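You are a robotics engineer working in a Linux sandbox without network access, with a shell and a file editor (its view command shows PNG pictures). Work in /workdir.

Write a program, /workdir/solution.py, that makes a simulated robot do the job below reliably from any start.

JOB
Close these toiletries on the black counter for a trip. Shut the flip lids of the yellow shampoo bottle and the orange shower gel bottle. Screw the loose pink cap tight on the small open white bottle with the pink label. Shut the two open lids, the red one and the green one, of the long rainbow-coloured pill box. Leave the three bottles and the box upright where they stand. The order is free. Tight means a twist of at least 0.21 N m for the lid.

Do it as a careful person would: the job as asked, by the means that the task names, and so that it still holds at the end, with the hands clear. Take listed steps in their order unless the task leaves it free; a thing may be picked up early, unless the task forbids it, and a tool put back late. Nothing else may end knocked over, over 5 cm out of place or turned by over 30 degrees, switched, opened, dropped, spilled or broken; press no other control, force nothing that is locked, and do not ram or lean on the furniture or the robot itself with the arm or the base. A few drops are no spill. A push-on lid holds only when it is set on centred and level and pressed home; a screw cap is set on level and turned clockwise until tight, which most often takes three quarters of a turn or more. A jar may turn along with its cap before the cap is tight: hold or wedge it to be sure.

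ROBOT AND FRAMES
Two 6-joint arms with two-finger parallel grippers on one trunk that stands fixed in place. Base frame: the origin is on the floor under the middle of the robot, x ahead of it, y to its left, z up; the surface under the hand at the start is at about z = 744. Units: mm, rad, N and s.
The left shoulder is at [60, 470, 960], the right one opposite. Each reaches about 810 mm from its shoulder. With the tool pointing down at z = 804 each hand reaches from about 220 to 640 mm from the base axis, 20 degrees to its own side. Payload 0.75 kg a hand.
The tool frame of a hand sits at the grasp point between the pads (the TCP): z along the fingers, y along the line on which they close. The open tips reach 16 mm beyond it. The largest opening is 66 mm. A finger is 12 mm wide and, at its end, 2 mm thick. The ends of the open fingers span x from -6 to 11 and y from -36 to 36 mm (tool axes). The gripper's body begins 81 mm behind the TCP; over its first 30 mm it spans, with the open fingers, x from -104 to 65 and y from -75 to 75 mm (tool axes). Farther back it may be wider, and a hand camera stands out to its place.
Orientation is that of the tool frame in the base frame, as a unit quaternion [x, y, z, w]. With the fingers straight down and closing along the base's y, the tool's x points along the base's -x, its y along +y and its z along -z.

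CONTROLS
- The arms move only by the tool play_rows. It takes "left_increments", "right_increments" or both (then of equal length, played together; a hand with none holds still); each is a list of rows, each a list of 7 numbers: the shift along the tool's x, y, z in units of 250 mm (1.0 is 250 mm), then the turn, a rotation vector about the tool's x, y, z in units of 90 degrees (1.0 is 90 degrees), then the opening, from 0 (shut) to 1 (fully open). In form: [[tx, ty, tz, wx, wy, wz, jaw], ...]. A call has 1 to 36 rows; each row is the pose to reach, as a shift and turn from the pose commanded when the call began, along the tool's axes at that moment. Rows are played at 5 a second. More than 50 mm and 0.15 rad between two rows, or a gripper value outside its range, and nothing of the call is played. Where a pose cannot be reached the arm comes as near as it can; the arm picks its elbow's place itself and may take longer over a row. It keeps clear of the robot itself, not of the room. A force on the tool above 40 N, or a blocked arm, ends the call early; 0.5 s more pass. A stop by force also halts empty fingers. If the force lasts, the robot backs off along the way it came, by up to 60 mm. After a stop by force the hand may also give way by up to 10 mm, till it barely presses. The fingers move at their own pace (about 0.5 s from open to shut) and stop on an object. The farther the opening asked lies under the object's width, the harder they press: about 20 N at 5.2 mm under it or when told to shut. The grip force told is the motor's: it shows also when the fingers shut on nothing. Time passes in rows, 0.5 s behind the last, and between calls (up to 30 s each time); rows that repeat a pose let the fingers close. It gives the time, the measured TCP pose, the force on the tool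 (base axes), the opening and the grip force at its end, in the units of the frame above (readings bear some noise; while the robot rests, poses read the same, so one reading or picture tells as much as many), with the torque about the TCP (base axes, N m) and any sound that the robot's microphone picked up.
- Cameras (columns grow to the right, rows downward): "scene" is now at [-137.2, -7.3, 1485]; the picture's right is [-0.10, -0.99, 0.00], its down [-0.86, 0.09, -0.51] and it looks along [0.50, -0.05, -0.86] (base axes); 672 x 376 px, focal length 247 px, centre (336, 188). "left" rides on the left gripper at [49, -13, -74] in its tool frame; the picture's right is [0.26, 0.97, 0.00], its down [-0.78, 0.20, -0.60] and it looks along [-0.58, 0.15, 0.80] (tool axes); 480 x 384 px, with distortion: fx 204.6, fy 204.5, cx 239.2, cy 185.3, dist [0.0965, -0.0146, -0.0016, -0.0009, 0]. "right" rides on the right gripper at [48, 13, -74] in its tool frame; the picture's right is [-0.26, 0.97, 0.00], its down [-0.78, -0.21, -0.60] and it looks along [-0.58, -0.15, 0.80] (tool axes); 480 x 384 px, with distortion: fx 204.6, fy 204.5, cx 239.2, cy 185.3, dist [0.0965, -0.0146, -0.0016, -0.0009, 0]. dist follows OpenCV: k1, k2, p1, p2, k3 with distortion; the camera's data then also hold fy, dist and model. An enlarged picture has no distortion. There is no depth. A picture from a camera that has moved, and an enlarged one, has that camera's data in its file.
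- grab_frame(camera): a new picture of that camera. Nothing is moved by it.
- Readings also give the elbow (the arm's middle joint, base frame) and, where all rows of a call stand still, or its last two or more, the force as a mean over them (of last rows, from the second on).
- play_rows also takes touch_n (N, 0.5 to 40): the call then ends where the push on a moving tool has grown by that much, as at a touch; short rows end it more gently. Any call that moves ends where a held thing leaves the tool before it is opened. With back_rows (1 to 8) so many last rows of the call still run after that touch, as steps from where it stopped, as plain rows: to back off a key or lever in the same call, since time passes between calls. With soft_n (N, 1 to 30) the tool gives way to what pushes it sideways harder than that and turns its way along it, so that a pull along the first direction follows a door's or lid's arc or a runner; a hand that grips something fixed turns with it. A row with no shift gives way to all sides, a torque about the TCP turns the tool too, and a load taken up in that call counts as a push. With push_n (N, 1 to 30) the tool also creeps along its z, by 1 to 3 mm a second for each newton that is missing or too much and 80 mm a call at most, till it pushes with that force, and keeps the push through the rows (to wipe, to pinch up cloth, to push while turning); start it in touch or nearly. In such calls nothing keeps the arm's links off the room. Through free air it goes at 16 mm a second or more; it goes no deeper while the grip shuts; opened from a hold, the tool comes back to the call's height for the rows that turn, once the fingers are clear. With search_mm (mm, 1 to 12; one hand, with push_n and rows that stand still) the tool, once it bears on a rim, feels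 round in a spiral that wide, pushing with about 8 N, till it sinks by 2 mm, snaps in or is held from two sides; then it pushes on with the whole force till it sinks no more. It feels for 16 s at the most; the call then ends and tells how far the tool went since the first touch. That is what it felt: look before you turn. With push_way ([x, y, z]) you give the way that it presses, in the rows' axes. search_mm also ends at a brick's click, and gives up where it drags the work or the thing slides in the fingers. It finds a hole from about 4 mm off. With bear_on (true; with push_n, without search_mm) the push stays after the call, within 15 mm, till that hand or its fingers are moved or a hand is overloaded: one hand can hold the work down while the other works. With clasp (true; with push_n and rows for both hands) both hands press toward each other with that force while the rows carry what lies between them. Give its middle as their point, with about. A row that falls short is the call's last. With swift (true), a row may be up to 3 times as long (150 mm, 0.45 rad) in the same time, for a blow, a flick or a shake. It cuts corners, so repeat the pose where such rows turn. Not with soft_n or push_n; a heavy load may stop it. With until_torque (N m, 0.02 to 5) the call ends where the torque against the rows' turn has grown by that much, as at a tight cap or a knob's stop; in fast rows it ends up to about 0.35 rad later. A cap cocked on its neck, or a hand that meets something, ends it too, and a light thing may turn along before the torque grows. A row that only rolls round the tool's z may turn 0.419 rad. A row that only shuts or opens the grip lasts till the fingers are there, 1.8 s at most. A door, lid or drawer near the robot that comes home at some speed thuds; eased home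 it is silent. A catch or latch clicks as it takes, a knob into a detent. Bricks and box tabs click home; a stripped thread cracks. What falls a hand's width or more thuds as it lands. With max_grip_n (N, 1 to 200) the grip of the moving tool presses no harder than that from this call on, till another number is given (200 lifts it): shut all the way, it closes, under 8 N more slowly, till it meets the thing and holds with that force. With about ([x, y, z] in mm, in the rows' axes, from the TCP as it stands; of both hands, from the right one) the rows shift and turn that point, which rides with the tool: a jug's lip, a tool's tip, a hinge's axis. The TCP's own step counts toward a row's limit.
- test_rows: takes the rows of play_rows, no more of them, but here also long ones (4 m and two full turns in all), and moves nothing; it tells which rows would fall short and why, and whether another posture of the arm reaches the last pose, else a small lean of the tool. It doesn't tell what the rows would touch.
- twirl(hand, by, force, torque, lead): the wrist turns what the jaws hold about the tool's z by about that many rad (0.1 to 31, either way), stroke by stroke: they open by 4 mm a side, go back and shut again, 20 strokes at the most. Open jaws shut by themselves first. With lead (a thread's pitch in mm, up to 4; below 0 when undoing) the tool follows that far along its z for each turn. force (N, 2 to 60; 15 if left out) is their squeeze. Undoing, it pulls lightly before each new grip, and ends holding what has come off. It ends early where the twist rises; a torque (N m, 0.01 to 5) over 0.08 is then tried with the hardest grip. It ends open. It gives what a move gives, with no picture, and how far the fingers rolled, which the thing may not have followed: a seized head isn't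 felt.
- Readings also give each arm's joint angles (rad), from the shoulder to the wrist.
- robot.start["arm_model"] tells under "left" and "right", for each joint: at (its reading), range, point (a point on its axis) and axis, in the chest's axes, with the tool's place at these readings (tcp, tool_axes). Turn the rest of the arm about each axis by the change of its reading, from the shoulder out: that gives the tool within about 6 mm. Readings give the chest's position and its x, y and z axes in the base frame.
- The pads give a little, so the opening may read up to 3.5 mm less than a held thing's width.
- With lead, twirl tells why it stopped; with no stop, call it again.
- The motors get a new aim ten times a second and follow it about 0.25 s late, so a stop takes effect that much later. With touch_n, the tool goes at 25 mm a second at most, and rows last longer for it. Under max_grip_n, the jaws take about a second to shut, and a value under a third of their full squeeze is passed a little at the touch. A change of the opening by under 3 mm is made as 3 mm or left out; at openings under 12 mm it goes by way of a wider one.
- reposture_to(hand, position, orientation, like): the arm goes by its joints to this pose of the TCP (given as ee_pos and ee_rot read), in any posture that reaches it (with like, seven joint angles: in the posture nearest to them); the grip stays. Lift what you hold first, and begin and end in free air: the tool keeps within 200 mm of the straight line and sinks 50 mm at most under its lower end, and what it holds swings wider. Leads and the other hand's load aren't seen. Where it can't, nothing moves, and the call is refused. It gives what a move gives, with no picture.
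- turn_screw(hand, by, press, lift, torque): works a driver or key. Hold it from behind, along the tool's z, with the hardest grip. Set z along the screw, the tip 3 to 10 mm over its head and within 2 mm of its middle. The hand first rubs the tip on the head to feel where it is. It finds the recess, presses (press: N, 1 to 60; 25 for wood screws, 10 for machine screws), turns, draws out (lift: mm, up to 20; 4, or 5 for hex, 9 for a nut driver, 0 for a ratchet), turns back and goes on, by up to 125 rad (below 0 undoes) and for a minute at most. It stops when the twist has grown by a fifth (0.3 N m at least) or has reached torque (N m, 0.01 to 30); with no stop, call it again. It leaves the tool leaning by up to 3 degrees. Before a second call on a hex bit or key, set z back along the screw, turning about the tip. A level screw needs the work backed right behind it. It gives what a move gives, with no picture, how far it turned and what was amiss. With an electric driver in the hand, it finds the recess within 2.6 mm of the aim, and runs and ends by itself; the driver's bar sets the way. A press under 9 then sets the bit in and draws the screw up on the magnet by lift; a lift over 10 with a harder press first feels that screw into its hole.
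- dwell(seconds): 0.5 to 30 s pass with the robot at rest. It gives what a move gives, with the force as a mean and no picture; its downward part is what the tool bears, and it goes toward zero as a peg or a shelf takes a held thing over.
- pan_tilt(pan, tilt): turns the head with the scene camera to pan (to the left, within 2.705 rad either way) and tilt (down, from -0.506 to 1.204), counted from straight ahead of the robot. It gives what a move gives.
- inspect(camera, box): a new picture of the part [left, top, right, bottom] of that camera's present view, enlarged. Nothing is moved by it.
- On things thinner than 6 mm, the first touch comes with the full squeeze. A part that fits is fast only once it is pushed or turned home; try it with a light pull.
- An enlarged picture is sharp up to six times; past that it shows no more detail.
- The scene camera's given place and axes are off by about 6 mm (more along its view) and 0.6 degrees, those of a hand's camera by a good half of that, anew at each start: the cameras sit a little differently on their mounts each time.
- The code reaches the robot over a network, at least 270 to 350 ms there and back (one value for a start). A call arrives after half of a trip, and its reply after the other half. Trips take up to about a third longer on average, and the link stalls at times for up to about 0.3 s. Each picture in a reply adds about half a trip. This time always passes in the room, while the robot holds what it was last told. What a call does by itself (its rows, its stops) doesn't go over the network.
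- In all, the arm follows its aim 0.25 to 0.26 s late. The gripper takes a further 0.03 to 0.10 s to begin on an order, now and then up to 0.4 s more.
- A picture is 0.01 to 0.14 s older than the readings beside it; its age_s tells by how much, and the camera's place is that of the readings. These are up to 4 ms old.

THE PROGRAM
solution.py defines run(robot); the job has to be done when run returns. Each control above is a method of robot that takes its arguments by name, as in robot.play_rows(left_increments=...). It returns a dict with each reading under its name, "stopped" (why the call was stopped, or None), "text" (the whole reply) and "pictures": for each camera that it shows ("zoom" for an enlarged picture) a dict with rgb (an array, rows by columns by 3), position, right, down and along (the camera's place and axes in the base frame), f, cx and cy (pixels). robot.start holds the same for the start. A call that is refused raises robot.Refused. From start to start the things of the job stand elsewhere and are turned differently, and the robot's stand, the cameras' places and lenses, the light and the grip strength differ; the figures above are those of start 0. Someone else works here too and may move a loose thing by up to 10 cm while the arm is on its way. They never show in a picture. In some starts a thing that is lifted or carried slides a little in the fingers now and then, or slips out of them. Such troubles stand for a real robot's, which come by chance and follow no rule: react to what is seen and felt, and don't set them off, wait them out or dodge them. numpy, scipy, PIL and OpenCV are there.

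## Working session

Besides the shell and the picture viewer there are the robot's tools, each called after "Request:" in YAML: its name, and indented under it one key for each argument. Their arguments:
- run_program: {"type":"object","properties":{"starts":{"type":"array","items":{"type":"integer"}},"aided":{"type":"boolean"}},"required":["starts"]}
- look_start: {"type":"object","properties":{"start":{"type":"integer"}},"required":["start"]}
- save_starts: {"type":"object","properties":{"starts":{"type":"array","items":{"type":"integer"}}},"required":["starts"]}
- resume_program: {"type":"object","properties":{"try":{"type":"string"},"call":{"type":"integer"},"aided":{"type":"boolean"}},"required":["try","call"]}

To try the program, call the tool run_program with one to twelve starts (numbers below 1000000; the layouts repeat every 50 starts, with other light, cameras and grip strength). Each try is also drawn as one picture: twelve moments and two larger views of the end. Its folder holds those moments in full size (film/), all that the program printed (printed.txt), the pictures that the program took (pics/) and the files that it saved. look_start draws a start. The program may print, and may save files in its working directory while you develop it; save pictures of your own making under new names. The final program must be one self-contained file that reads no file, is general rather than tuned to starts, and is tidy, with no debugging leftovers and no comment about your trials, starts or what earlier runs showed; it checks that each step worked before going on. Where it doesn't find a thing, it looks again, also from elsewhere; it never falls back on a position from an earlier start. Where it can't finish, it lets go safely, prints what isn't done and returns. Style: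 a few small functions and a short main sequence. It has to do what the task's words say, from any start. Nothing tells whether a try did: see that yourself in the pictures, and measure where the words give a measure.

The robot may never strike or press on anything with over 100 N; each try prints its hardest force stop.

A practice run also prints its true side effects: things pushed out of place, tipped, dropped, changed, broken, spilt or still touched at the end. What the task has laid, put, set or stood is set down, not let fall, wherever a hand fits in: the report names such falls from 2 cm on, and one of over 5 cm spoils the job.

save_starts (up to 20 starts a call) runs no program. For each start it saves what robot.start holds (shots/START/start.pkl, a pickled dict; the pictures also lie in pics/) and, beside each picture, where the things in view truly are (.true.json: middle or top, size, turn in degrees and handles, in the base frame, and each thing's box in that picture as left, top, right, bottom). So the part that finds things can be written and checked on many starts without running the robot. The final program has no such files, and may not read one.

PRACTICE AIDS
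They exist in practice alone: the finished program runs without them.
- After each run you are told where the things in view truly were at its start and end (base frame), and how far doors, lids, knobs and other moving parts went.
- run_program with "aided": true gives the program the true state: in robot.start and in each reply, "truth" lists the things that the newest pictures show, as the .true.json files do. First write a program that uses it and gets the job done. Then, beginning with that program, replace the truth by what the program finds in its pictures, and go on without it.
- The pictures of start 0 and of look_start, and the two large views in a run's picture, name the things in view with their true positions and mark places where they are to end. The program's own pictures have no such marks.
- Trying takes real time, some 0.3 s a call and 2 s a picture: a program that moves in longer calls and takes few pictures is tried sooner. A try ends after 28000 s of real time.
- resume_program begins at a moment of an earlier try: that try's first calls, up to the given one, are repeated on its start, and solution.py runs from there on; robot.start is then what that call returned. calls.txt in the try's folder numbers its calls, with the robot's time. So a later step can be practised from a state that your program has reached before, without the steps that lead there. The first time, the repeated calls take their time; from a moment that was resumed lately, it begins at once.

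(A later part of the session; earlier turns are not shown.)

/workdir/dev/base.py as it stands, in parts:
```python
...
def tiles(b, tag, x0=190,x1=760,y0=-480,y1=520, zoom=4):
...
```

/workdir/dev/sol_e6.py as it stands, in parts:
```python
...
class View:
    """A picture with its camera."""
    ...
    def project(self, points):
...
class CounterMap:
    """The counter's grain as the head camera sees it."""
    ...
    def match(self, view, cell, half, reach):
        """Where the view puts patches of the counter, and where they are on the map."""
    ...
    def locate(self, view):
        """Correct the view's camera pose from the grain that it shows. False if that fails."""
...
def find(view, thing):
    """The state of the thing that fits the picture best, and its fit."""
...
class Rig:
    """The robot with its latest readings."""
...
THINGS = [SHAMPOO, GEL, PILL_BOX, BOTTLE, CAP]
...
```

Request:
run_program:
  starts: [2,4,7,10,13]
  aided: true

```text
start 2: the program ran to its end; ended at 237 s after 138 calls; force stops 0; side effects: none; picture: runs/009_start2/film.png
truly, at the start (base frame, mm): junior shampoo bottle flip lid middle [410.0, 290.0, 958.0], turned to 50.0 degrees (shut 0.0, open 150.0); shower gel bottle flip lid middle [390.0, -170.0, 938.0], turned to 50.0 degrees (shut 0.0, open 150.0); polish remover bottle middle [408.0, 74.0, 810.0], turned 125.0 degrees; flip middle [274.0, 5.0, 789.0], turned to 80.0 degrees (shut 0.0, open 125.0); flip middle [343.0, -32.0, 789.0], turned to 80.0 degrees (shut 0.0, open 125.0); shower gel bottle middle [380.0, -170.0, 832.0], turned -90.0 degrees; flip middle [311.0, -36.0, 768.0], turned to -0.0 degrees (shut 0.0, open 125.0); flip middle [288.0, -24.0, 768.0], turned to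 -0.0 degrees (shut 0.0, open 125.0); flip middle [356.0, -61.0, 768.0], turned to -0.0 degrees (shut 0.0, open 125.0); flip middle [379.0, -74.0, 768.0], turned to -0.0 degrees (shut 0.0, open 125.0); pill box middle [334.0, -48.0, 755.0], turned -29.0 degrees; flip middle [402.0, -86.0, 768.0], turned to -0.0 degrees (shut 0.0, open 125.0); junior shampoo bottle middle [400.0, 290.0, 841.0], turned -90.0 degrees; lid middle [290.0, 90.0, 753.0], turned -90.0 degrees; sponge middle [530.0, -140.0, 760.0]; tumbler middle [540.0, 60.0, 790.0], turned -90.0 degrees
truly, at the end (base frame, mm): junior shampoo bottle flip lid middle [410.0, 290.0, 958.0], turned to 50.0 degrees (shut 0.0, open 150.0); shower gel bottle flip lid middle [390.0, -170.0, 938.0], turned to 50.0 degrees (shut 0.0, open 150.0); polish remover bottle middle [408.0, 74.0, 810.0], turned 125.0 degrees; flip middle [274.0, 5.0, 789.0], turned to 80.0 degrees (shut 0.0, open 125.0); flip middle [343.0, -32.0, 789.0], turned to 80.0 degrees (shut 0.0, open 125.0); spare pump head middle [522.0, 449.0, 895.0], slid to -0.0 (shut 0.0, open 11.0); spare pump middle [530.0, 450.0, 813.0], turned -82.0 degrees; junior shampoo bottle middle [400.0, 290.0, 841.0], turned -90.0 degrees; clear spare bottle middle [530.0, 450.0, 805.0], turned -82.0 degrees; blue refill cap middle [640.0, 350.0, 910.0], turned -98.0 degrees; face cloth middle [561.0, -516.0, 747.0], its own corners [[400.0, -363.0, 747.0], [408.0, -665.0, 747.0], [712.0, -663.0, 747.0], [704.0, -361.0, 747.0]], 100% lying open; shower gel bottle middle [380.0, -170.0, 832.0], turned -90.0 degrees
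truly, parts that move: junior shampoo bottle flip lid turns from 0 (shut) to 150 (open) degrees: 50 at the start, 50 to 50 on the way, 50 at the end; shower gel bottle flip lid turns from 0 (shut) to 150 (open) degrees: 50 at the start, 50 to 50 on the way, 50 at the end; flip turns from 0 (shut) to 125 (open) degrees: 80 at the start, 80 to 80 on the way, 80 at the end; flip turns from 0 (shut) to 125 (open) degrees: 80 at the start, 80 to 80 on the way, 80 at the end; flip turns from 0 (shut) to 125 (open) degrees: -0 at the start, -0 to -0 on the way, -0 at the end; flip turns from 0 (shut) to 125 (open) degrees: -0 at the start, -0 to -0 on the way, -0 at the end; flip turns from 0 (shut) to 125 (open) degrees: -0 at the start, -0 to -0 on the way, -0 at the end; flip turns from 0 (shut) to 125 (open) degrees: -0 at the start, -0 to -0 on the way, -0 at the end

start 4: the program ran to its end; ended at 225 s after 138 calls; force stops 0; side effects: none; picture: runs/009_start4/film.png
truly, at the start (base frame, mm): junior shampoo bottle flip lid middle [510.0, 240.0, 958.0], turned to 50.0 degrees (shut 0.0, open 150.0); shower gel bottle flip lid middle [490.0, -220.0, 938.0], turned to 50.0 degrees (shut 0.0, open 150.0); polish remover bottle middle [496.0, -65.0, 810.0], turned -94.0 degrees; flip middle [392.0, -117.0, 789.0], turned to 80.0 degrees (shut 0.0, open 125.0); flip middle [401.0, -195.0, 789.0], turned to 80.0 degrees (shut 0.0, open 125.0); shower gel bottle middle [480.0, -220.0, 832.0], turned -90.0 degrees; flip middle [376.0, -145.0, 768.0], turned to -0.0 degrees (shut 0.0, open 125.0); flip middle [379.0, -171.0, 768.0], turned to -0.0 degrees (shut 0.0, open 125.0); flip middle [385.0, -223.0, 768.0], turned to -0.0 degrees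 (shut 0.0, open 125.0); flip middle [388.0, -249.0, 768.0], turned to -0.0 degrees (shut 0.0, open 125.0); pill box middle [383.0, -197.0, 755.0], turned -83.0 degrees; flip middle [391.0, -275.0, 768.0], turned to -0.0 degrees (shut 0.0, open 125.0); lid middle [390.0, 40.0, 753.0], turned -90.0 degrees; spare pump head middle [622.0, 399.0, 895.0], slid to -0.0 (shut 0.0, open 11.0); spare pump middle [630.0, 400.0, 813.0], turned -82.0 degrees; sponge middle [630.0, -190.0, 760.0]
truly, at the end (base frame, mm): junior shampoo bottle flip lid middle [510.0, 240.0, 958.0], turned to 50.0 degrees (shut 0.0, open 150.0); shower gel bottle flip lid middle [490.0, -220.0, 938.0], turned to 50.0 degrees (shut 0.0, open 150.0); polish remover bottle middle [496.0, -65.0, 810.0], turned -94.0 degrees; flip middle [392.0, -117.0, 789.0], turned to 80.0 degrees (shut 0.0, open 125.0); flip middle [401.0, -195.0, 789.0], turned to 80.0 degrees (shut 0.0, open 125.0); spare pump head middle [622.0, 399.0, 895.0], slid to -0.0 (shut 0.0, open 11.0); flip middle [391.0, -275.0, 768.0], turned to -0.0 degrees (shut 0.0, open 125.0); spare pump middle [630.0, 400.0, 813.0], turned -82.0 degrees; junior shampoo bottle middle [500.0, 240.0, 841.0], turned -90.0 degrees; flip middle [388.0, -249.0, 768.0], turned to -0.0 degrees (shut 0.0, open 125.0); shower gel bottle middle [480.0, -220.0, 832.0], turned -90.0 degrees; flip middle [385.0, -223.0, 768.0], turned to -0.0 degrees (shut 0.0, open 125.0)
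truly, parts that move: junior shampoo bottle flip lid turns from 0 (shut) to 150 (open) degrees: 50 at the start, 50 to 50 on the way, 50 at the end; shower gel bottle flip lid turns from 0 (shut) to 150 (open) degrees: 50 at the start, 50 to 50 on the way, 50 at the end; flip turns from 0 (shut) to 125 (open) degrees: 80 at the start, 80 to 80 on the way, 80 at the end; flip turns from 0 (shut) to 125 (open) degrees: 80 at the start, 80 to 80 on the way, 80 at the end; flip turns from 0 (shut) to 125 (open) degrees: -0 at the start, -0 to -0 on the way, -0 at the end; flip turns from 0 (shut) to 125 (open) degrees: -0 at the start, -0 to -0 on the way, -0 at the end; flip turns from 0 (shut) to 125 (open) degrees: -0 at the start, -0 to -0 on the way, -0 at the end; flip turns from 0 (shut) to 125 (open) degrees: -0 at the start, -0 to -0 on the way, -0 at the end

start 7: the program crashed; ended at 44 s after 28 calls; force stops 0; side effects: none; picture: runs/009_start7/film.png
truly, at the start (base frame, mm): junior shampoo bottle flip lid middle [510.0, 340.0, 958.0], turned to 50.0 degrees (shut 0.0, open 150.0); shower gel bottle flip lid middle [490.0, -120.0, 938.0], turned to 50.0 degrees (shut 0.0, open 150.0); polish remover bottle middle [423.0, 77.0, 810.0], turned 3.0 degrees; flip middle [404.0, -197.0, 789.0], turned to 80.0 degrees (shut 0.0, open 125.0); flip middle [380.0, -123.0, 789.0], turned to 80.0 degrees (shut 0.0, open 125.0); shower gel bottle middle [480.0, -120.0, 832.0], turned -90.0 degrees; flip middle [406.0, -141.0, 768.0], turned to -0.0 degrees (shut 0.0, open 125.0); flip middle [414.0, -166.0, 768.0], turned to -0.0 degrees (shut 0.0, open 125.0); flip middle [390.0, -92.0, 768.0], turned to -0.0 degrees (shut 0.0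, open 125.0); flip middle [382.0, -67.0, 768.0], turned to -0.0 degrees (shut 0.0, open 125.0); flip middle [374.0, -43.0, 768.0], turned to -0.0 degrees (shut 0.0, open 125.0); pill box middle [397.0, -117.0, 755.0], turned 108.0 degrees; spare pump head middle [622.0, 499.0, 895.0], slid to -0.0 (shut 0.0, open 11.0); spare pump middle [630.0, 500.0, 813.0], turned -82.0 degrees
truly, at the end (base frame, mm): junior shampoo bottle flip lid middle [510.0, 340.0, 958.0], turned to 50.0 degrees (shut 0.0, open 150.0); shower gel bottle flip lid middle [490.0, -120.0, 938.0], turned to 50.0 degrees (shut 0.0, open 150.0); polish remover bottle middle [423.0, 77.0, 810.0], turned 3.0 degrees; flip middle [404.0, -197.0, 789.0], turned to 80.0 degrees (shut 0.0, open 125.0); flip middle [380.0, -123.0, 789.0], turned to 80.0 degrees (shut 0.0, open 125.0); shower gel bottle middle [480.0, -120.0, 832.0], turned -90.0 degrees; flip middle [414.0, -166.0, 768.0], turned to -0.0 degrees (shut 0.0, open 125.0); flip middle [406.0, -141.0, 768.0], turned to -0.0 degrees (shut 0.0, open 125.0); flip middle [390.0, -92.0, 768.0], turned to -0.0 degrees (shut 0.0, open 125.0); flip middle [382.0, -67.0, 768.0], turned to -0.0 degrees (shut 0.0, open 125.0); pill box middle [397.0, -117.0, 755.0], turned 108.0 degrees; flip middle [374.0, -43.0, 768.0], turned to -0.0 degrees (shut 0.0, open 125.0); junior shampoo bottle middle [500.0, 340.0, 841.0], turned -90.0 degrees; spare pump head middle [622.0, 499.0, 895.0], slid to -0.0 (shut 0.0, open 11.0); sponge middle [630.0, -90.0, 760.0]; spare pump middle [630.0, 500.0, 813.0], turned -82.0 degrees
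truly, parts that move: junior shampoo bottle flip lid turns from 0 (shut) to 150 (open) degrees: 50 at the start, 50 to 50 on the way, 50 at the end; shower gel bottle flip lid turns from 0 (shut) to 150 (open) degrees: 50 at the start, 50 to 50 on the way, 50 at the end; flip turns from 0 (shut) to 125 (open) degrees: 80 at the start, 80 to 80 on the way, 80 at the end; flip turns from 0 (shut) to 125 (open) degrees: 80 at the start, 80 to 80 on the way, 80 at the end; flip turns from 0 (shut) to 125 (open) degrees: -0 at the start, -0 to -0 on the way, -0 at the end; flip turns from 0 (shut) to 125 (open) degrees: -0 at the start, -0 to -0 on the way, -0 at the end; flip turns from 0 (shut) to 125 (open) degrees: -0 at the start, -0 to -0 on the way, -0 at the end; flip turns from 0 (shut) to 125 (open) degrees: -0 at the start, -0 to -0 on the way, -0 at the end
Traceback (most recent call last):
  File "solution.py", line 766, in run
    rig=Rig(robot); rig.calibrate(); rng=np.random.default_rng(int(robot.start['left_ee_pos'][0]*10))
                    ~~~~~~~~~~~~~^^
  File "solution.py", line 508, in calibrate
    arm.swing(arm.solve(place, pointing(arm.sense * heading, dip, roll * arm.sense), PARK))
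    ~~~~~~~~~^^^^^^^^^^^^^^^^^^^^^^^^^^^^^^^^^^^^^^^^^^^^^^^^^^^^^^^^^^^^^^^^^^^^^^^^^^^^^^
  File "solution.py", line 718, in _dbg_swing
    b=self.joints; _swing(self,q); self.__dict__.setdefault('sw',[]).append((b,q,self.joints))
                   ~~~~~~^^^^^^^^
  File "solution.py", line 455, in swing
    self.rig.call("reposture_to", hand=self.side, position=place.tolist(),
    ~~~~~~~~~~~~~^^^^^^^^^^^^^^^^^^^^^^^^^^^^^^^^^^^^^^^^^^^^^^^^^^^^^^^^^
  File "solution.py", line 758, in _rec_call
    r=_call2(self,control,**kw)
  File "solution.py", line 692, in _dbg_call
    r=_call(self,control,**kw); self.n=getattr(self,'n',0)+1
  File "solution.py", line 480, in call
    reply = getattr(self.robot, control)(**arguments)
Refused: it found no way there; nothing moved

start 10: the program ran to its end; ended at 217 s after 138 calls; force stops 0; side effects: none; picture: runs/009_start10/film.png
truly, at the start (base frame, mm): junior shampoo bottle flip lid middle [460.0, 340.0, 958.0], turned to 50.0 degrees (shut 0.0, open 150.0); shower gel bottle flip lid middle [440.0, -120.0, 938.0], turned to 50.0 degrees (shut 0.0, open 150.0); polish remover bottle middle [509.0, 180.0, 810.0], turned 83.0 degrees; flip middle [387.0, -8.0, 789.0], turned to 80.0 degrees (shut 0.0, open 125.0); flip middle [349.0, -76.0, 789.0], turned to 80.0 degrees (shut 0.0, open 125.0); shower gel bottle middle [430.0, -120.0, 832.0], turned -90.0 degrees; flip middle [319.0, -89.0, 768.0], turned to -0.0 degrees (shut 0.0, open 125.0); flip middle [345.0, -44.0, 768.0], turned to -0.0 degrees (shut 0.0, open 125.0); flip middle [307.0, -112.0, 768.0], turned to -0.0 degrees (shut 0.0, open 125.0); flip middle [358.0, -21.0, 768.0], turned to -0.0 degrees (shut 0.0, open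 125.0); flip middle [294.0, -134.0, 768.0], turned to -0.0 degrees (shut 0.0, open 125.0); pill box middle [333.0, -67.0, 755.0], turned -120.0 degrees; lid middle [340.0, 140.0, 753.0], turned -90.0 degrees; spare pump head middle [572.0, 499.0, 895.0], slid to -0.0 (shut 0.0, open 11.0); sponge middle [580.0, -90.0, 760.0]
truly, at the end (base frame, mm): junior shampoo bottle flip lid middle [460.0, 340.0, 958.0], turned to 50.0 degrees (shut 0.0, open 150.0); shower gel bottle flip lid middle [440.0, -120.0, 938.0], turned to 50.0 degrees (shut 0.0, open 150.0); polish remover bottle middle [509.0, 180.0, 810.0], turned 83.0 degrees; flip middle [387.0, -8.0, 789.0], turned to 80.0 degrees (shut 0.0, open 125.0); flip middle [349.0, -76.0, 789.0], turned to 80.0 degrees (shut 0.0, open 125.0); spare pump head middle [572.0, 499.0, 895.0], slid to -0.0 (shut 0.0, open 11.0); junior shampoo bottle middle [450.0, 340.0, 841.0], turned -90.0 degrees; spare pump middle [580.0, 500.0, 813.0], turned -82.0 degrees; clear spare bottle middle [580.0, 500.0, 805.0], turned -82.0 degrees; blue refill cap middle [690.0, 400.0, 910.0], turned -98.0 degrees
truly, parts that move: junior shampoo bottle flip lid turns from 0 (shut) to 150 (open) degrees: 50 at the start, 50 to 50 on the way, 50 at the end; shower gel bottle flip lid turns from 0 (shut) to 150 (open) degrees: 50 at the start, 50 to 50 on the way, 50 at the end; flip turns from 0 (shut) to 125 (open) degrees: 80 at the start, 80 to 80 on the way, 80 at the end; flip turns from 0 (shut) to 125 (open) degrees: 80 at the start, 80 to 80 on the way, 80 at the end; flip turns from 0 (shut) to 125 (open) degrees: -0 at the start, -0 to -0 on the way, -0 at the end; flip turns from 0 (shut) to 125 (open) degrees: -0 at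 the start, -0 to -0 on the way, -0 at the end; flip turns from 0 (shut) to 125 (open) degrees: -0 at the start, -0 to -0 on the way, -0 at the end; flip turns from 0 (shut) to 125 (open) degrees: -0 at the start, -0 to -0 on the way, -0 at the end

start 13: the program ran to its end; ended at 237 s after 138 calls; force stops 0; side effects: none; picture: runs/009_start13/film.png
truly, at the start (base frame, mm): junior shampoo bottle flip lid middle [460.0, 290.0, 958.0], turned to 50.0 degrees (shut 0.0, open 150.0); shower gel bottle flip lid middle [440.0, -170.0, 938.0], turned to 50.0 degrees (shut 0.0, open 150.0); polish remover bottle middle [446.0, -43.0, 810.0], turned -10.0 degrees; flip middle [372.0, -36.0, 789.0], turned to 80.0 degrees (shut 0.0, open 125.0); flip middle [334.0, -104.0, 789.0], turned to 80.0 degrees (shut 0.0, open 125.0); shower gel bottle middle [430.0, -170.0, 832.0], turned -90.0 degrees; flip middle [291.0, -140.0, 768.0], turned to -0.0 degrees (shut 0.0, open 125.0); flip middle [304.0, -117.0, 768.0], turned to -0.0 degrees (shut 0.0, open 125.0); flip middle [278.0, -162.0, 768.0], turned to -0.0 degrees (shut 0.0, open 125.0); flip middle [330.0, -72.0, 768.0], turned to -0.0 degrees (shut 0.0, open 125.0); flip middle [343.0, -49.0, 768.0], turned to -0.0 degrees (shut 0.0, open 125.0); pill box middle [318.0, -95.0, 755.0], turned -120.0 degrees; lid middle [340.0, 90.0, 753.0], turned -90.0 degrees; spare pump head middle [572.0, 449.0, 895.0], slid to -0.0 (shut 0.0, open 11.0); spare pump middle [580.0, 450.0, 813.0], turned -82.0 degrees; soap pump head middle [554.0, 939.0, 755.0], slid to -0.0 (shut 0.0, open 11.0)
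truly, at the end (base frame, mm): junior shampoo bottle flip lid middle [460.0, 290.0, 958.0], turned to 50.0 degrees (shut 0.0, open 150.0); shower gel bottle flip lid middle [440.0, -170.0, 938.0], turned to 50.0 degrees (shut 0.0, open 150.0); polish remover bottle middle [446.0, -43.0, 810.0], turned -10.0 degrees; flip middle [372.0, -36.0, 789.0], turned to 80.0 degrees (shut 0.0, open 125.0); flip middle [334.0, -104.0, 789.0], turned to 80.0 degrees (shut 0.0, open 125.0); spare pump head middle [572.0, 449.0, 895.0], slid to -0.0 (shut 0.0, open 11.0); spare pump middle [580.0, 450.0, 813.0], turned -82.0 degrees; junior shampoo bottle middle [450.0, 290.0, 841.0], turned -90.0 degrees; clear spare bottle middle [580.0, 450.0, 805.0], turned -82.0 degrees; blue refill cap middle [690.0, 350.0, 910.0], turned -98.0 degrees; shower gel bottle middle [430.0, -170.0, 832.0], turned -90.0 degrees
truly, parts that move: junior shampoo bottle flip lid turns from 0 (shut) to 150 (open) degrees: 50 at the start, 50 to 50 on the way, 50 at the end; shower gel bottle flip lid turns from 0 (shut) to 150 (open) degrees: 50 at the start, 50 to 50 on the way, 50 at the end; flip turns from 0 (shut) to 125 (open) degrees: 80 at the start, 80 to 80 on the way, 80 at the end; flip turns from 0 (shut) to 125 (open) degrees: 80 at the start, 80 to 80 on the way, 80 at the end; flip turns from 0 (shut) to 125 (open) degrees: -0 at the start, -0 to -0 on the way, -0 at the end; flip turns from 0 (shut) to 125 (open) degrees: -0 at the start, -0 to -0 on the way, -0 at the end; flip turns from 0 (shut) to 125 (open) degrees: -0 at the start, -0 to -0 on the way, -0 at the end; flip turns from 0 (shut) to 125 (open) degrees: -0 at the start, -0 to -0 on the way, -0 at the end
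```

```bash
cd /workdir && cp solution.py dev/sol_e6.py && cat > dev/an9.py <<'E'
import os,pickle; os.chdir('/workdir/tmp')
exec(open('/workdir/dev/sol_e6.py').read())
out={}
for d in ['008_start69','009_start2','009_start4','009_start10','009_start13']:
    D=pickle.load(open(f'/workdir/runs/{d}/rec.pkl','rb'))
    class R: start=D['start']
    rig=Rig(R); tiles=[View(r['pic']) for r in D['rec'] if r['cam']=='zoom' and r['tag']=='cal']
    M=CounterMap(tiles); S=[]
    for r in D['rec']:
        if r['cam'] in('left','right'):
            v=View(r['pic'])
            if M.locate(v):
                b,a=M.match(v,1,18,3); ok=np.linalg.norm(b-a,axis=1)<1.0
                S.append(dict(side=r['cam'],q=r[r['cam']],lag=r['lag'+r['cam'][0]],tag=r['tag'],px=v.project(b[ok]),pts=a[ok],place=v.place,axes=v.axes,pic={k:x for k,x in r['pic'].items() if k!='rgb'},rms=np.std(v.project(b[ok])-v.project(a[ok]))))
            else: print(d,'not located',r['cam'])
    things={}
    for r in D['rec']:
        for t in THINGS:
            if r['tag']==t.name:
                s=D['scene'][t.name]; v=View(r['pic']); s2,f=find(v,t); things[t.name]=(s,s2,f)
    out[d]=dict(S=S,head=(tiles[0].place,tiles[0].axes),touches=D['touches'],start={k:x for k,x in D['start'].items()},things=things)
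    print(d,len(S),[len(s['px']) for s in S],np.round([s['rms'] for s in S],2).max())
pickle.dump(out,open('ba.pkl','wb'))
E
python3 dev/an9.py; grep -h TOUCH runs/009_start*/log.txt | cut -c1-11 | tr '\n' ' '
```

```text
008_start69 32 [254, 219, 243, 315, 192, 302, 247, 200, 221, 275, 260, 345, 148, 167, 296, 244, 202, 184, 220, 206, 174, 138, 218, 95, 299, 237, 117, 105, 285, 215, 139, 135] 0.28
009_start2 32 [214, 198, 216, 100, 201, 216, 177, 196, 229, 150, 227, 195, 75, 172, 211, 207, 251, 236, 281, 236, 100, 90, 110, 156, 127, 122, 95, 100, 348, 277, 84, 62] 0.34
009_start4 32 [295, 308, 200, 337, 70, 336, 210, 170, 181, 248, 127, 341, 128, 253, 149, 130, 164, 133, 142, 118, 178, 160, 104, 99, 124, 117, 158, 155, 223, 193, 265, 196] 0.34
009_start10 32 [294, 280, 216, 294, 140, 318, 230, 199, 139, 234, 169, 261, 44, 207, 286, 251, 356, 320, 289, 259, 168, 172, 176, 137, 188, 134, 167, 160, 164, 153, 100, 92] 0.27
009_start13 32 [277, 283, 234, 323, 121, 295, 202, 191, 129, 217, 162, 237, 72, 56, 165, 157, 206, 172, 213, 149, 80, 57, 74, 120, 144, 130, 178, 163, 102, 82, 110, 96] 0.29
TOUCH -2.64 TOUCH -2.51 TOUCH -0.98 TOUCH 0.400 TOUCH 3.837 TOUCH -0.46 TOUCH -4.58 TOUCH -4.79 TOUCH 7.087 TOUCH 3.466 TOUCH -7.89 TOUCH -7.31 TOUCH -1.26 TOUCH -2.81 TOUCH -0.94 TOUCH -1.53 
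```

```bash
cd /workdir && ls -la . src dev tmp | head -120 && wc -l src/*.py dev/*.py
```

```text
.:
total 96
drwxr-xr-x 10 agent agent  4096 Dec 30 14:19 .
drwxr-xr-x 22 root  root   4096 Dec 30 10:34 ..
drwxr-xr-x  2 agent agent  4096 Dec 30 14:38 __pycache__
drwxr-xr-x  2 agent agent  4096 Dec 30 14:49 dev
-rwxr-xr-x  1 agent agent    83 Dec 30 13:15 mk.sh
-rwxr-xr-x  1 agent agent    43 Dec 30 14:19 mkd.sh
-rw-r--r--  1 agent agent   749 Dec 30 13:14 mont.py
drwxr-xr-x  2 agent agent  4096 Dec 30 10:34 pics
drwxr-xr-x 27 agent agent  4096 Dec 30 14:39 runs
drwxr-xr-x 22 agent agent  4096 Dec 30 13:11 shots
-rw-r--r--  1 agent agent 38704 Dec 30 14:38 solution.py
drwxr-xr-x  2 agent agent  4096 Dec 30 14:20 src
drwxr-xr-x  3 agent agent  4096 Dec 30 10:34 start0
-rw-r--r--  1 agent agent   907 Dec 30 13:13 tab.py
drwxr-xr-x  2 agent agent  4096 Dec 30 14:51 tmp

dev:
total 148
drwxr-xr-x  2 agent agent  4096 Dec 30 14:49 .
drwxr-xr-x 10 agent agent  4096 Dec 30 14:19 ..
-rw-r--r--  1 agent agent   898 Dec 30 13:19 an1.py
-rw-r--r--  1 agent agent   981 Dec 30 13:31 an2.py
-rw-r--r--  1 agent agent   984 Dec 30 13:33 an3.py
-rw-r--r--  1 agent agent  2117 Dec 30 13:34 an4.py
-rw-r--r--  1 agent agent   366 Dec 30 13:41 an5.py
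-rw-r--r--  1 agent agent  1537 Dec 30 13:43 an6.py
-rw-r--r--  1 agent agent  3017 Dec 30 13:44 an7.py
-rw-r--r--  1 agent agent   677 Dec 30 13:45 an8.py
-rw-r--r--  1 agent agent  1331 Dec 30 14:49 an9.py
-rw-r--r--  1 agent agent  3515 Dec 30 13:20 base.py
-rw-r--r--  1 agent agent  3699 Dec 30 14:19 dbg.py
-rw-r--r--  1 agent agent  1480 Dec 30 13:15 e1.py
-rw-r--r--  1 agent agent  1634 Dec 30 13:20 e2.py
-rw-r--r--  1 agent agent  1666 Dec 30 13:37 e3.py
-rw-r--r--  1 agent agent  1942 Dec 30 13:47 e4.py
-rw-r--r--  1 agent agent   420 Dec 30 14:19 e5.py
-rw-r--r--  1 agent agent  2082 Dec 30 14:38 e6.py
-rw-r--r--  1 agent agent   963 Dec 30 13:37 kin.py
-rw-r--r--  1 agent agent  1473 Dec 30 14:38 lay.py
-rw-r--r--  1 agent agent  4525 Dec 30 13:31 loc.py
-rw-r--r--  1 agent agent   795 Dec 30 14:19 off.py
-rw-r--r--  1 agent agent 38704 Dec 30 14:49 sol_e6.py
-rw-r--r--  1 agent agent   975 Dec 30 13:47 t1.py
-rw-r--r--  1 agent agent   308 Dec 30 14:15 t2.py
-rw-r--r--  1 agent agent   377 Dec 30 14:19 t3.py

src:
total 52
drwxr-xr-x  2 agent agent 4096 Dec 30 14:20 .
drwxr-xr-x 10 agent agent 4096 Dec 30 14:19 ..
-rw-r--r--  1 agent agent 1668 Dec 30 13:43 a_head.py
-rw-r--r--  1 agent agent 6095 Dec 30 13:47 b_cam.py
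-rw-r--r--  1 agent agent 6225 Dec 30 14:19 c_see.py
-rw-r--r--  1 agent agent 7943 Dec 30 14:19 d_arm.py
-rw-r--r--  1 agent agent 2085 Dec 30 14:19 e_rig.py
-rw-r--r--  1 agent agent 3574 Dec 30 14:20 f_plan.py
-rw-r--r--  1 agent agent 1688 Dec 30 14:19 g_look.py
-rw-r--r--  1 agent agent 2172 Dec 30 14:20 h_lids.py

tmp:
total 39100
drwxr-xr-x  2 agent agent     4096 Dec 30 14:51 .
drwxr-xr-x 10 agent agent     4096 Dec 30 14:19 ..
-rw-r--r--  1 agent agent 10721097 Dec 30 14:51 ba.pkl
-rw-r--r--  1 agent agent        0 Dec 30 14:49 log.txt
-rw-r--r--  1 agent agent  1711826 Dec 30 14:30 m.png
-rw-r--r--  1 agent agent   350593 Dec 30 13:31 map.png
-rw-r--r--  1 agent agent 27241548 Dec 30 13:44 views0.pkl
    58 src/a_head.py
   129 src/b_cam.py
   126 src/c_see.py
   157 src/d_arm.py
    43 src/e_rig.py
    78 src/f_plan.py
    39 src/g_look.py
    53 src/h_lids.py
    20 dev/an1.py
    16 dev/an2.py
    19 dev/an3.py
    39 dev/an4.py
     5 dev/an5.py
    25 dev/an6.py
    48 dev/an7.py
     5 dev/an8.py
    23 dev/an9.py
    73 dev/base.py
    62 dev/dbg.py
    36 dev/e1.py
    31 dev/e2.py
    33 dev/e3.py
    30 dev/e4.py
    11 dev/e5.py
    38 dev/e6.py
    20 dev/kin.py
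     9 dev/lay.py
    81 dev/loc.py
    15 dev/off.py
   792 dev/sol_e6.py
    14 dev/t1.py
     7 dev/t2.py
     9 dev/t3.py
  2144 total
```

```bash
cd /workdir && cat src/a_head.py src/b_cam.py src/c_see.py
```

```text
"""Close the toiletries on the counter: two flip lids, two pill box lids and a screw cap.

The head camera makes a map of the counter's grain. The hand cameras find themselves on that
map, which calibrates both arms. Things are found by fitting simple coloured shapes to pictures.
Units are mm, rad and N; a thing's pose is (x, y, yaw) on the counter.
"""
import itertools

import cv2
import numpy as np
from scipy.optimize import least_squares, minimize
from scipy.spatial.transform import Rotation

COUNTER = 744.0
UP = np.array([0.0, 0.0, 1.0])


class Trouble(Exception):
    """A step did not work."""


# ---------------------------------------------------------------- geometry

def rot_x(a):
    return np.array([[1, 0, 0], [0, np.cos(a), -np.sin(a)], [0, np.sin(a), np.cos(a)]])


def rot_y(a):
    return np.array([[np.cos(a), 0, np.sin(a)], [0, 1, 0], [-np.sin(a), 0, np.cos(a)]])


def rot_z(a):
    return np.array([[np.cos(a), -np.sin(a), 0], [np.sin(a), np.cos(a), 0], [0, 0, 1]])


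def turn(vector):
    return Rotation.from_rotvec(vector).as_matrix()


def turn_between(a, b):
    """The rotation vector, in the axes of a, that takes the orientation a to b."""
    return Rotation.from_matrix(a.T @ b).as_rotvec()


def wrap(angle):
    return (angle + np.pi) % (2 * np.pi) - np.pi


def pointing(heading, dip=np.pi / 2, roll=0.0):
    """The tool's axes with its fingers toward a heading, dipped below the horizontal."""
    return rot_z(heading) @ rot_y(np.pi / 2 + dip) @ rot_z(roll)


def placed(points, pose):
    """Points of a thing, in the base frame."""
    return np.asarray(points, float) @ rot_z(pose[2]).T + [pose[0], pose[1], COUNTER]


# ---------------------------------------------------------------- cameras and the counter's map

HUES = {"red": (357, 14), "orange": (27, 14), "yellow": (51, 14), "green": (125, 35), "cyan": (195, 20),
        "blue": (217, 20), "violet": (250, 22), "magenta": (305, 22), "pink": (335, 35)}


def ramp(value, low, high):
    return np.clip((value - low) / (high - low), 0, 1)


def colour_share(rgb, colour):
    """How much each pixel has this colour, from 0 to 1."""
    hue, saturation, value = cv2.split(cv2.cvtColor(rgb.astype(np.float32) / 255, cv2.COLOR_RGB2HSV))
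    if colour == "white":
        return ramp(value, 0.45, 0.75) * ramp(saturation, 0.4, 0.2)
    middle, spread = HUES[colour]
    near = ramp(np.abs((hue - middle + 180) % 360 - 180), 1.4 * spread, 0.8 * spread)
    if colour == "pink":
        glare = ramp(value, 0.9, 0.98) * ramp(saturation, 0.15, 0.08)
        return np.maximum(near * ramp(saturation, 0.04, 0.12) * ramp(value, 0.4, 0.7), 0.8 * glare)
    return near * ramp(saturation, 0.2, 0.4) * ramp(value, 0.15, 0.35)


class View:
    """A picture with its camera."""

    def __init__(self, picture):
        self.rgb = picture["rgb"]
        self.place = np.array(picture["position"], float)
        axes = np.column_stack([picture["right"], picture["down"], picture["along"]])
        self.axes = Rotation.from_matrix(axes).as_matrix()
        self.focal = np.array([picture["f"], picture.get("fy", picture["f"])])
        self.centre = np.array([picture["cx"], picture["cy"]]) - 0.5 * ("dist" not in picture)
        self.lens = picture.get("dist", np.zeros(5))
        self.tints = {}

    def tint(self, colour):
        if colour not in self.tints:
            self.tints[colour] = cv2.GaussianBlur(colour_share(self.rgb, colour), (0, 0), 0.7)
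        return self.tints[colour]

    def project(self, points):
        local = (points - self.place) @ self.axes
        x, y = (np.clip(local[..., i] / np.maximum(local[..., 2], 1e-3), -2, 2) for i in (0, 1))
        k1, k2, p1, p2, _ = self.lens
        r2 = np.minimum(x * x + y * y, 3.0)
        gain = 1 + k1 * r2 + k2 * r2 * r2
        bent = (x * gain + 2 * p1 * x * y + p2 * (r2 + 2 * x * x),
                y * gain + 2 * p2 * x * y + p1 * (r2 + 2 * y * y))
        return np.stack(bent, -1) * self.focal + self.centre


def sample(image, pixels):
    """The image's values at an array of pixels of any shape; zero outside it."""
    flat = pixels.reshape(-1, 2).astype(np.float32)
    block = np.resize(flat, (len(flat) // 1024 + 1, 1024, 2))
    values = cv2.remap(image, block, None, cv2.INTER_LINEAR)
    return values.ravel()[:len(flat)].reshape(pixels.shape[:-1])


def counter_point(row, column, cell):
    return np.stack(np.broadcast_arrays(150.0 + row * cell, -520.0 + column * cell, COUNTER), -1)


def grain(view, cell):
    """The counter's grain as seen from straight above, and where bare counter is in sight."""
    soft = cv2.GaussianBlur(view.rgb.astype(np.float32), (0, 0), 1.5)
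    high, low = soft.max(2), soft.min(2)
    bare = cv2.erode(np.float32((high < 165) & (high - low < 0.3 * high + 14)), np.ones((5, 5)))
    grey = cv2.GaussianBlur(view.rgb.mean(2, dtype=np.float32), (0, 0), 0.27 * cell)
    pixels = view.project(counter_point(*np.indices((630 // cell, 1080 // cell)), cell))
    seen = np.float32(sample(bare, pixels) > 0.99)
    level = np.log(sample(grey, pixels) + 12) * seen
    fine, coarse = (cv2.GaussianBlur(level, (0, 0), s) / (cv2.GaussianBlur(seen, (0, 0), s) + 1e-4)
                    for s in (0.9, 5.5))
    return (fine - coarse) * seen, seen


def peak_offset(three):
    return 0.5 * (three[0] - three[2]) / (three[0] - 2 * three[1] + three[2] - 1e-9)


class CounterMap:
    """The counter's grain as the head camera sees it."""

    def __init__(self, views):
        self.layers = {}
        for cell in (3, 1):
            total, count = np.sum([grain(view, cell) for view in views], axis=0)
            self.layers[cell] = total / np.maximum(count, 1), np.minimum(count, 1)

    def match(self, view, cell, half, reach):
        """Where the view puts patches of the counter, and where they are on the map."""
        known, mapped = self.layers[cell]
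        image, seen = grain(view, cell)
        cover = cv2.blur(seen, (2 * half, 2 * half)) * cv2.blur(mapped, (2 * half, 2 * half))
        rim, pairs = half + reach, []
        for i, j in itertools.product(*(range(rim, n - rim, 18 // cell) for n in image.shape)):
            if cover[i, j] < 0.75:
                continue
            patch = image[i - half:i + half + 1, j - half:j + half + 1]
            fit = cv2.matchTemplate(known[i - rim:i + rim + 1, j - rim:j + rim + 1], patch,
                                    cv2.TM_CCOEFF_NORMED)
            _, best, _, (b, a) = cv2.minMaxLoc(fit)
            if best > 0.45 and 0 < a < 2 * reach and 0 < b < 2 * reach:
                pairs.append([i, j, i + a - reach + peak_offset(fit[a - 1:a + 2, b]),
                              j + b - reach + peak_offset(fit[a, b - 1:b + 2])])
        pairs = np.reshape(pairs, (-1, 4)).T
        return counter_point(*pairs[:2], cell), counter_point(*pairs[2:], cell)

    def locate(self, view):
        """Correct the view's camera pose from the grain that it shows. False if that fails."""
        for cell, half, reach, slack in ((3, 9, 20, 7.0), (3, 9, 4, 3.0), (1, 18, 5, 1.5), (1, 18, 3, 1.0)):
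            believed, actual = self.match(view, cell, half, reach)
            if len(actual) < 25:
                return False
            good = cv2.findHomography(believed[:, :2], actual[:, :2], cv2.RANSAC, slack)[1].ravel() > 0
            if good.sum() < 25:
                return False
            pixels, place, axes = view.project(believed[good]), view.place, view.axes

            def misfit(x):
                view.place, view.axes = place + x[:3], turn(x[3:] / 200) @ axes
                return np.append(view.project(actual[good]) - pixels, 0.02 * x)

            misfit(least_squares(misfit, np.zeros(6), loss="soft_l1", f_scale=0.3 * slack).x)
        return True


# ---------------------------------------------------------------- the things and how they look

def ring(z, depth, width=None):
    """A circle, or a slightly squared oval, at the height z."""
    a = np.linspace(0, 2 * np.pi, 24, endpoint=False)
    x, y = (np.sign(c) * np.abs(c) ** (0.8 if width else 1) for c in (np.cos(a), np.sin(a)))
    return np.column_stack([depth * x, (width or depth) * y, np.full(24, float(z))])


def stack(*rings):
    return np.vstack([ring(*r) for r in rings])


def block(xs, ys, zs):
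    return np.array(list(itertools.product(xs, ys, zs)), float)


class Lid:
    """A hinged lid. Its shape runs from the hinge along -x when it is shut."""

    def __init__(self, name, colour, hinge, shape):
        self.name, self.colour, self.hinge, self.shape = name, colour, np.array(hinge, float), shape
        self.length, self.top = -shape[:, 0].min(), shape[:, 2].max()

    def at(self, points, angle):
        return np.asarray(points, float) @ rot_y(angle).T + self.hinge

    def part(self, angle):
        return self.colour, self.at(self.shape, angle)


class Thing:
    """Convex parts, each a colour and points from the foot's middle, and hinged lids."""

    def __init__(self, name, parts, lids=()):
        self.name, self.parts, self.lids = name, parts, lids

    def shape(self, state):
        return self.parts + [lid.part(np.clip(angle, 0, 2.4)) for lid, angle in zip(self.lids, state[3:])]


def flip_lid(name, colour, height, radius):
    return Lid(name, colour, (radius, 0, height), stack((0, radius), (9, radius)) - [radius, 0, 0])


def pill_lid(colour, day):
    return Lid(colour + " pill box lid", colour, (21.5, 26 * (3 - day), 23), block((-42, 0), (-12, 12), (0, 2)))


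CAP = Thing("pink cap", [("pink", stack((0, 14), (16, 14), (18, 12.7)))])
BOTTLE = Thing("white bottle", [("white", stack((0, 21.7), (5, 23.8), (90, 23.8), (98, 19), (108, 12))),
                                ("white", stack((110, 11.3), (123.5, 11.3)))])
SHAMPOO = Thing("shampoo bottle", [("yellow", stack((4, 23, 39), (140, 22, 39), (179, 19))),
                                   ("blue", stack((180, 20), (194.5, 20)))],
                [flip_lid("shampoo lid", "blue", 196, 20.2)])
GEL = Thing("shower gel bottle", [("orange", stack((104, 20.5, 35), (118, 23, 34.5), (130, 20, 30), (160, 18))),
                                  ("white", stack((160, 19), (174.5, 19)))],
            [flip_lid("shower gel lid", "white", 176, 19.2)])
RAINBOW = [pill_lid(colour, day) for day, colour in
           enumerate(("red", "orange", "yellow", "green", "cyan", "violet", "magenta"))]
PILL_BOX = Thing("pill box", [RAINBOW[day].part(0) for day in (1, 2, 4, 5, 6)], [RAINBOW[0], RAINBOW[3]])


def outline(view, points):
    """Pixels along a convex part's outline, and the outward normals, as long as their spacing."""
    hull = cv2.convexHull(np.float32(view.project(points)))[:, 0]
    hull = np.vstack([hull, hull[:1]])
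    length = np.append(0, np.cumsum(np.linalg.norm(np.diff(hull, axis=0), axis=1)))
    edge = np.column_stack([np.interp(np.linspace(0, length[-1], 65), length, c) for c in hull.T])
    return (edge[1:] + edge[:-1]) / 2, np.diff(edge, axis=0)[:, ::-1] * [1, -1] + 1e-9


def outline_fit(view, thing, state, blur):
    """How well the picture's colours end, within blur mm, on the outline of the thing in this state."""
    parts = [(colour, placed(points, state)) for colour, points in thing.shape(state)]
    blur = max(1.5, blur * view.focal[0] / np.linalg.norm(parts[-1][1][-1] - view.place))
    outlines = [outline(view, points) for _, points in parts]
    found = whole = 0.0
    for i, (edge, normal) in enumerate(outlines):
        spacing = np.linalg.norm(normal, axis=1)
        shown = np.ones(len(edge), bool)
        for j, (other, outward) in enumerate(outlines):
            if j != i and parts[j][0] == parts[i][0]:
                shown &= (edge @ outward.T > (other * outward).sum(1)).any(1)
        across = edge + normal / spacing[:, None] * blur * np.linspace(-1, 1, 6)[:, None, None]
        values = sample(view.tint(parts[i][0]), across)
        found += (values[:3].mean(0) - values[3:].mean(0)) @ (spacing * shown)
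        whole += spacing.sum() * (i < len(thing.parts))
    return found / whole


def refine(view, thing, state):
    """The state nearby that fits the picture best, and its fit."""
    steps = np.diag([3.0, 3.0] + [0.1] * (len(state) - 2))[:None if thing.lids else 2]
    options = dict(initial_simplex=np.eye(len(steps) + 1, len(steps)), xatol=0.03, fatol=1)
    for blur in (5, 1.5):
        best = minimize(lambda x: -outline_fit(view, thing, state + x @ steps, blur), np.zeros(len(steps)),
                        method="Nelder-Mead", options=options)
        state = state + best.x @ steps
    return state, -best.fun


def with_lids(view, thing, pose):
    """The pose followed by the angle that fits each lid best."""
    state = np.append(pose[:3], np.zeros(len(thing.lids)))
    for lid in np.eye(len(state))[3:]:
        state = max((state + lid * a for a in np.arange(0, 2.4, 0.15)), key=lambda s: outline_fit(view, thing, s, 4))
    return state


def find(view, thing):
    """The state of the thing that fits the picture best, and its fit."""
    spots = block(np.arange(150, 700, 5), np.arange(-450, 480, 5), [COUNTER])
    spots = spots[sample(np.ones(view.rgb.shape[:2], np.float32), view.project(spots + 50 * UP)) > 0, None]
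    yaws = np.arange(-np.pi, np.pi, np.pi / 24) if thing.lids else [0.0]
    poses = []
    for yaw in yaws:
        probes = [(c, (0.4 * p.mean(0) + 0.6 * p[::len(p) // 8 | 1]) @ rot_z(yaw).T) for c, p in thing.parts]
        inside = sum(sample(view.tint(c), view.project(spots + p)).mean(1) for c, p in probes)
        poses += [np.array([x, y, yaw]) for x, y, _ in spots[np.argsort(-inside)[:480 // len(yaws)], 0]]
    poses = sorted(poses, key=lambda pose: outline_fit(view, thing, pose, 6))[-4:]
    poses += [poses[-1] + [0, 0, yaw] for yaw in yaws[::3] if yaw]
    states = sorted((with_lids(view, thing, pose) for pose in poses), key=lambda s: outline_fit(view, thing, s, 4))
    return max((refine(view, thing, state) for state in states[-4:]), key=lambda result: result[1])
```

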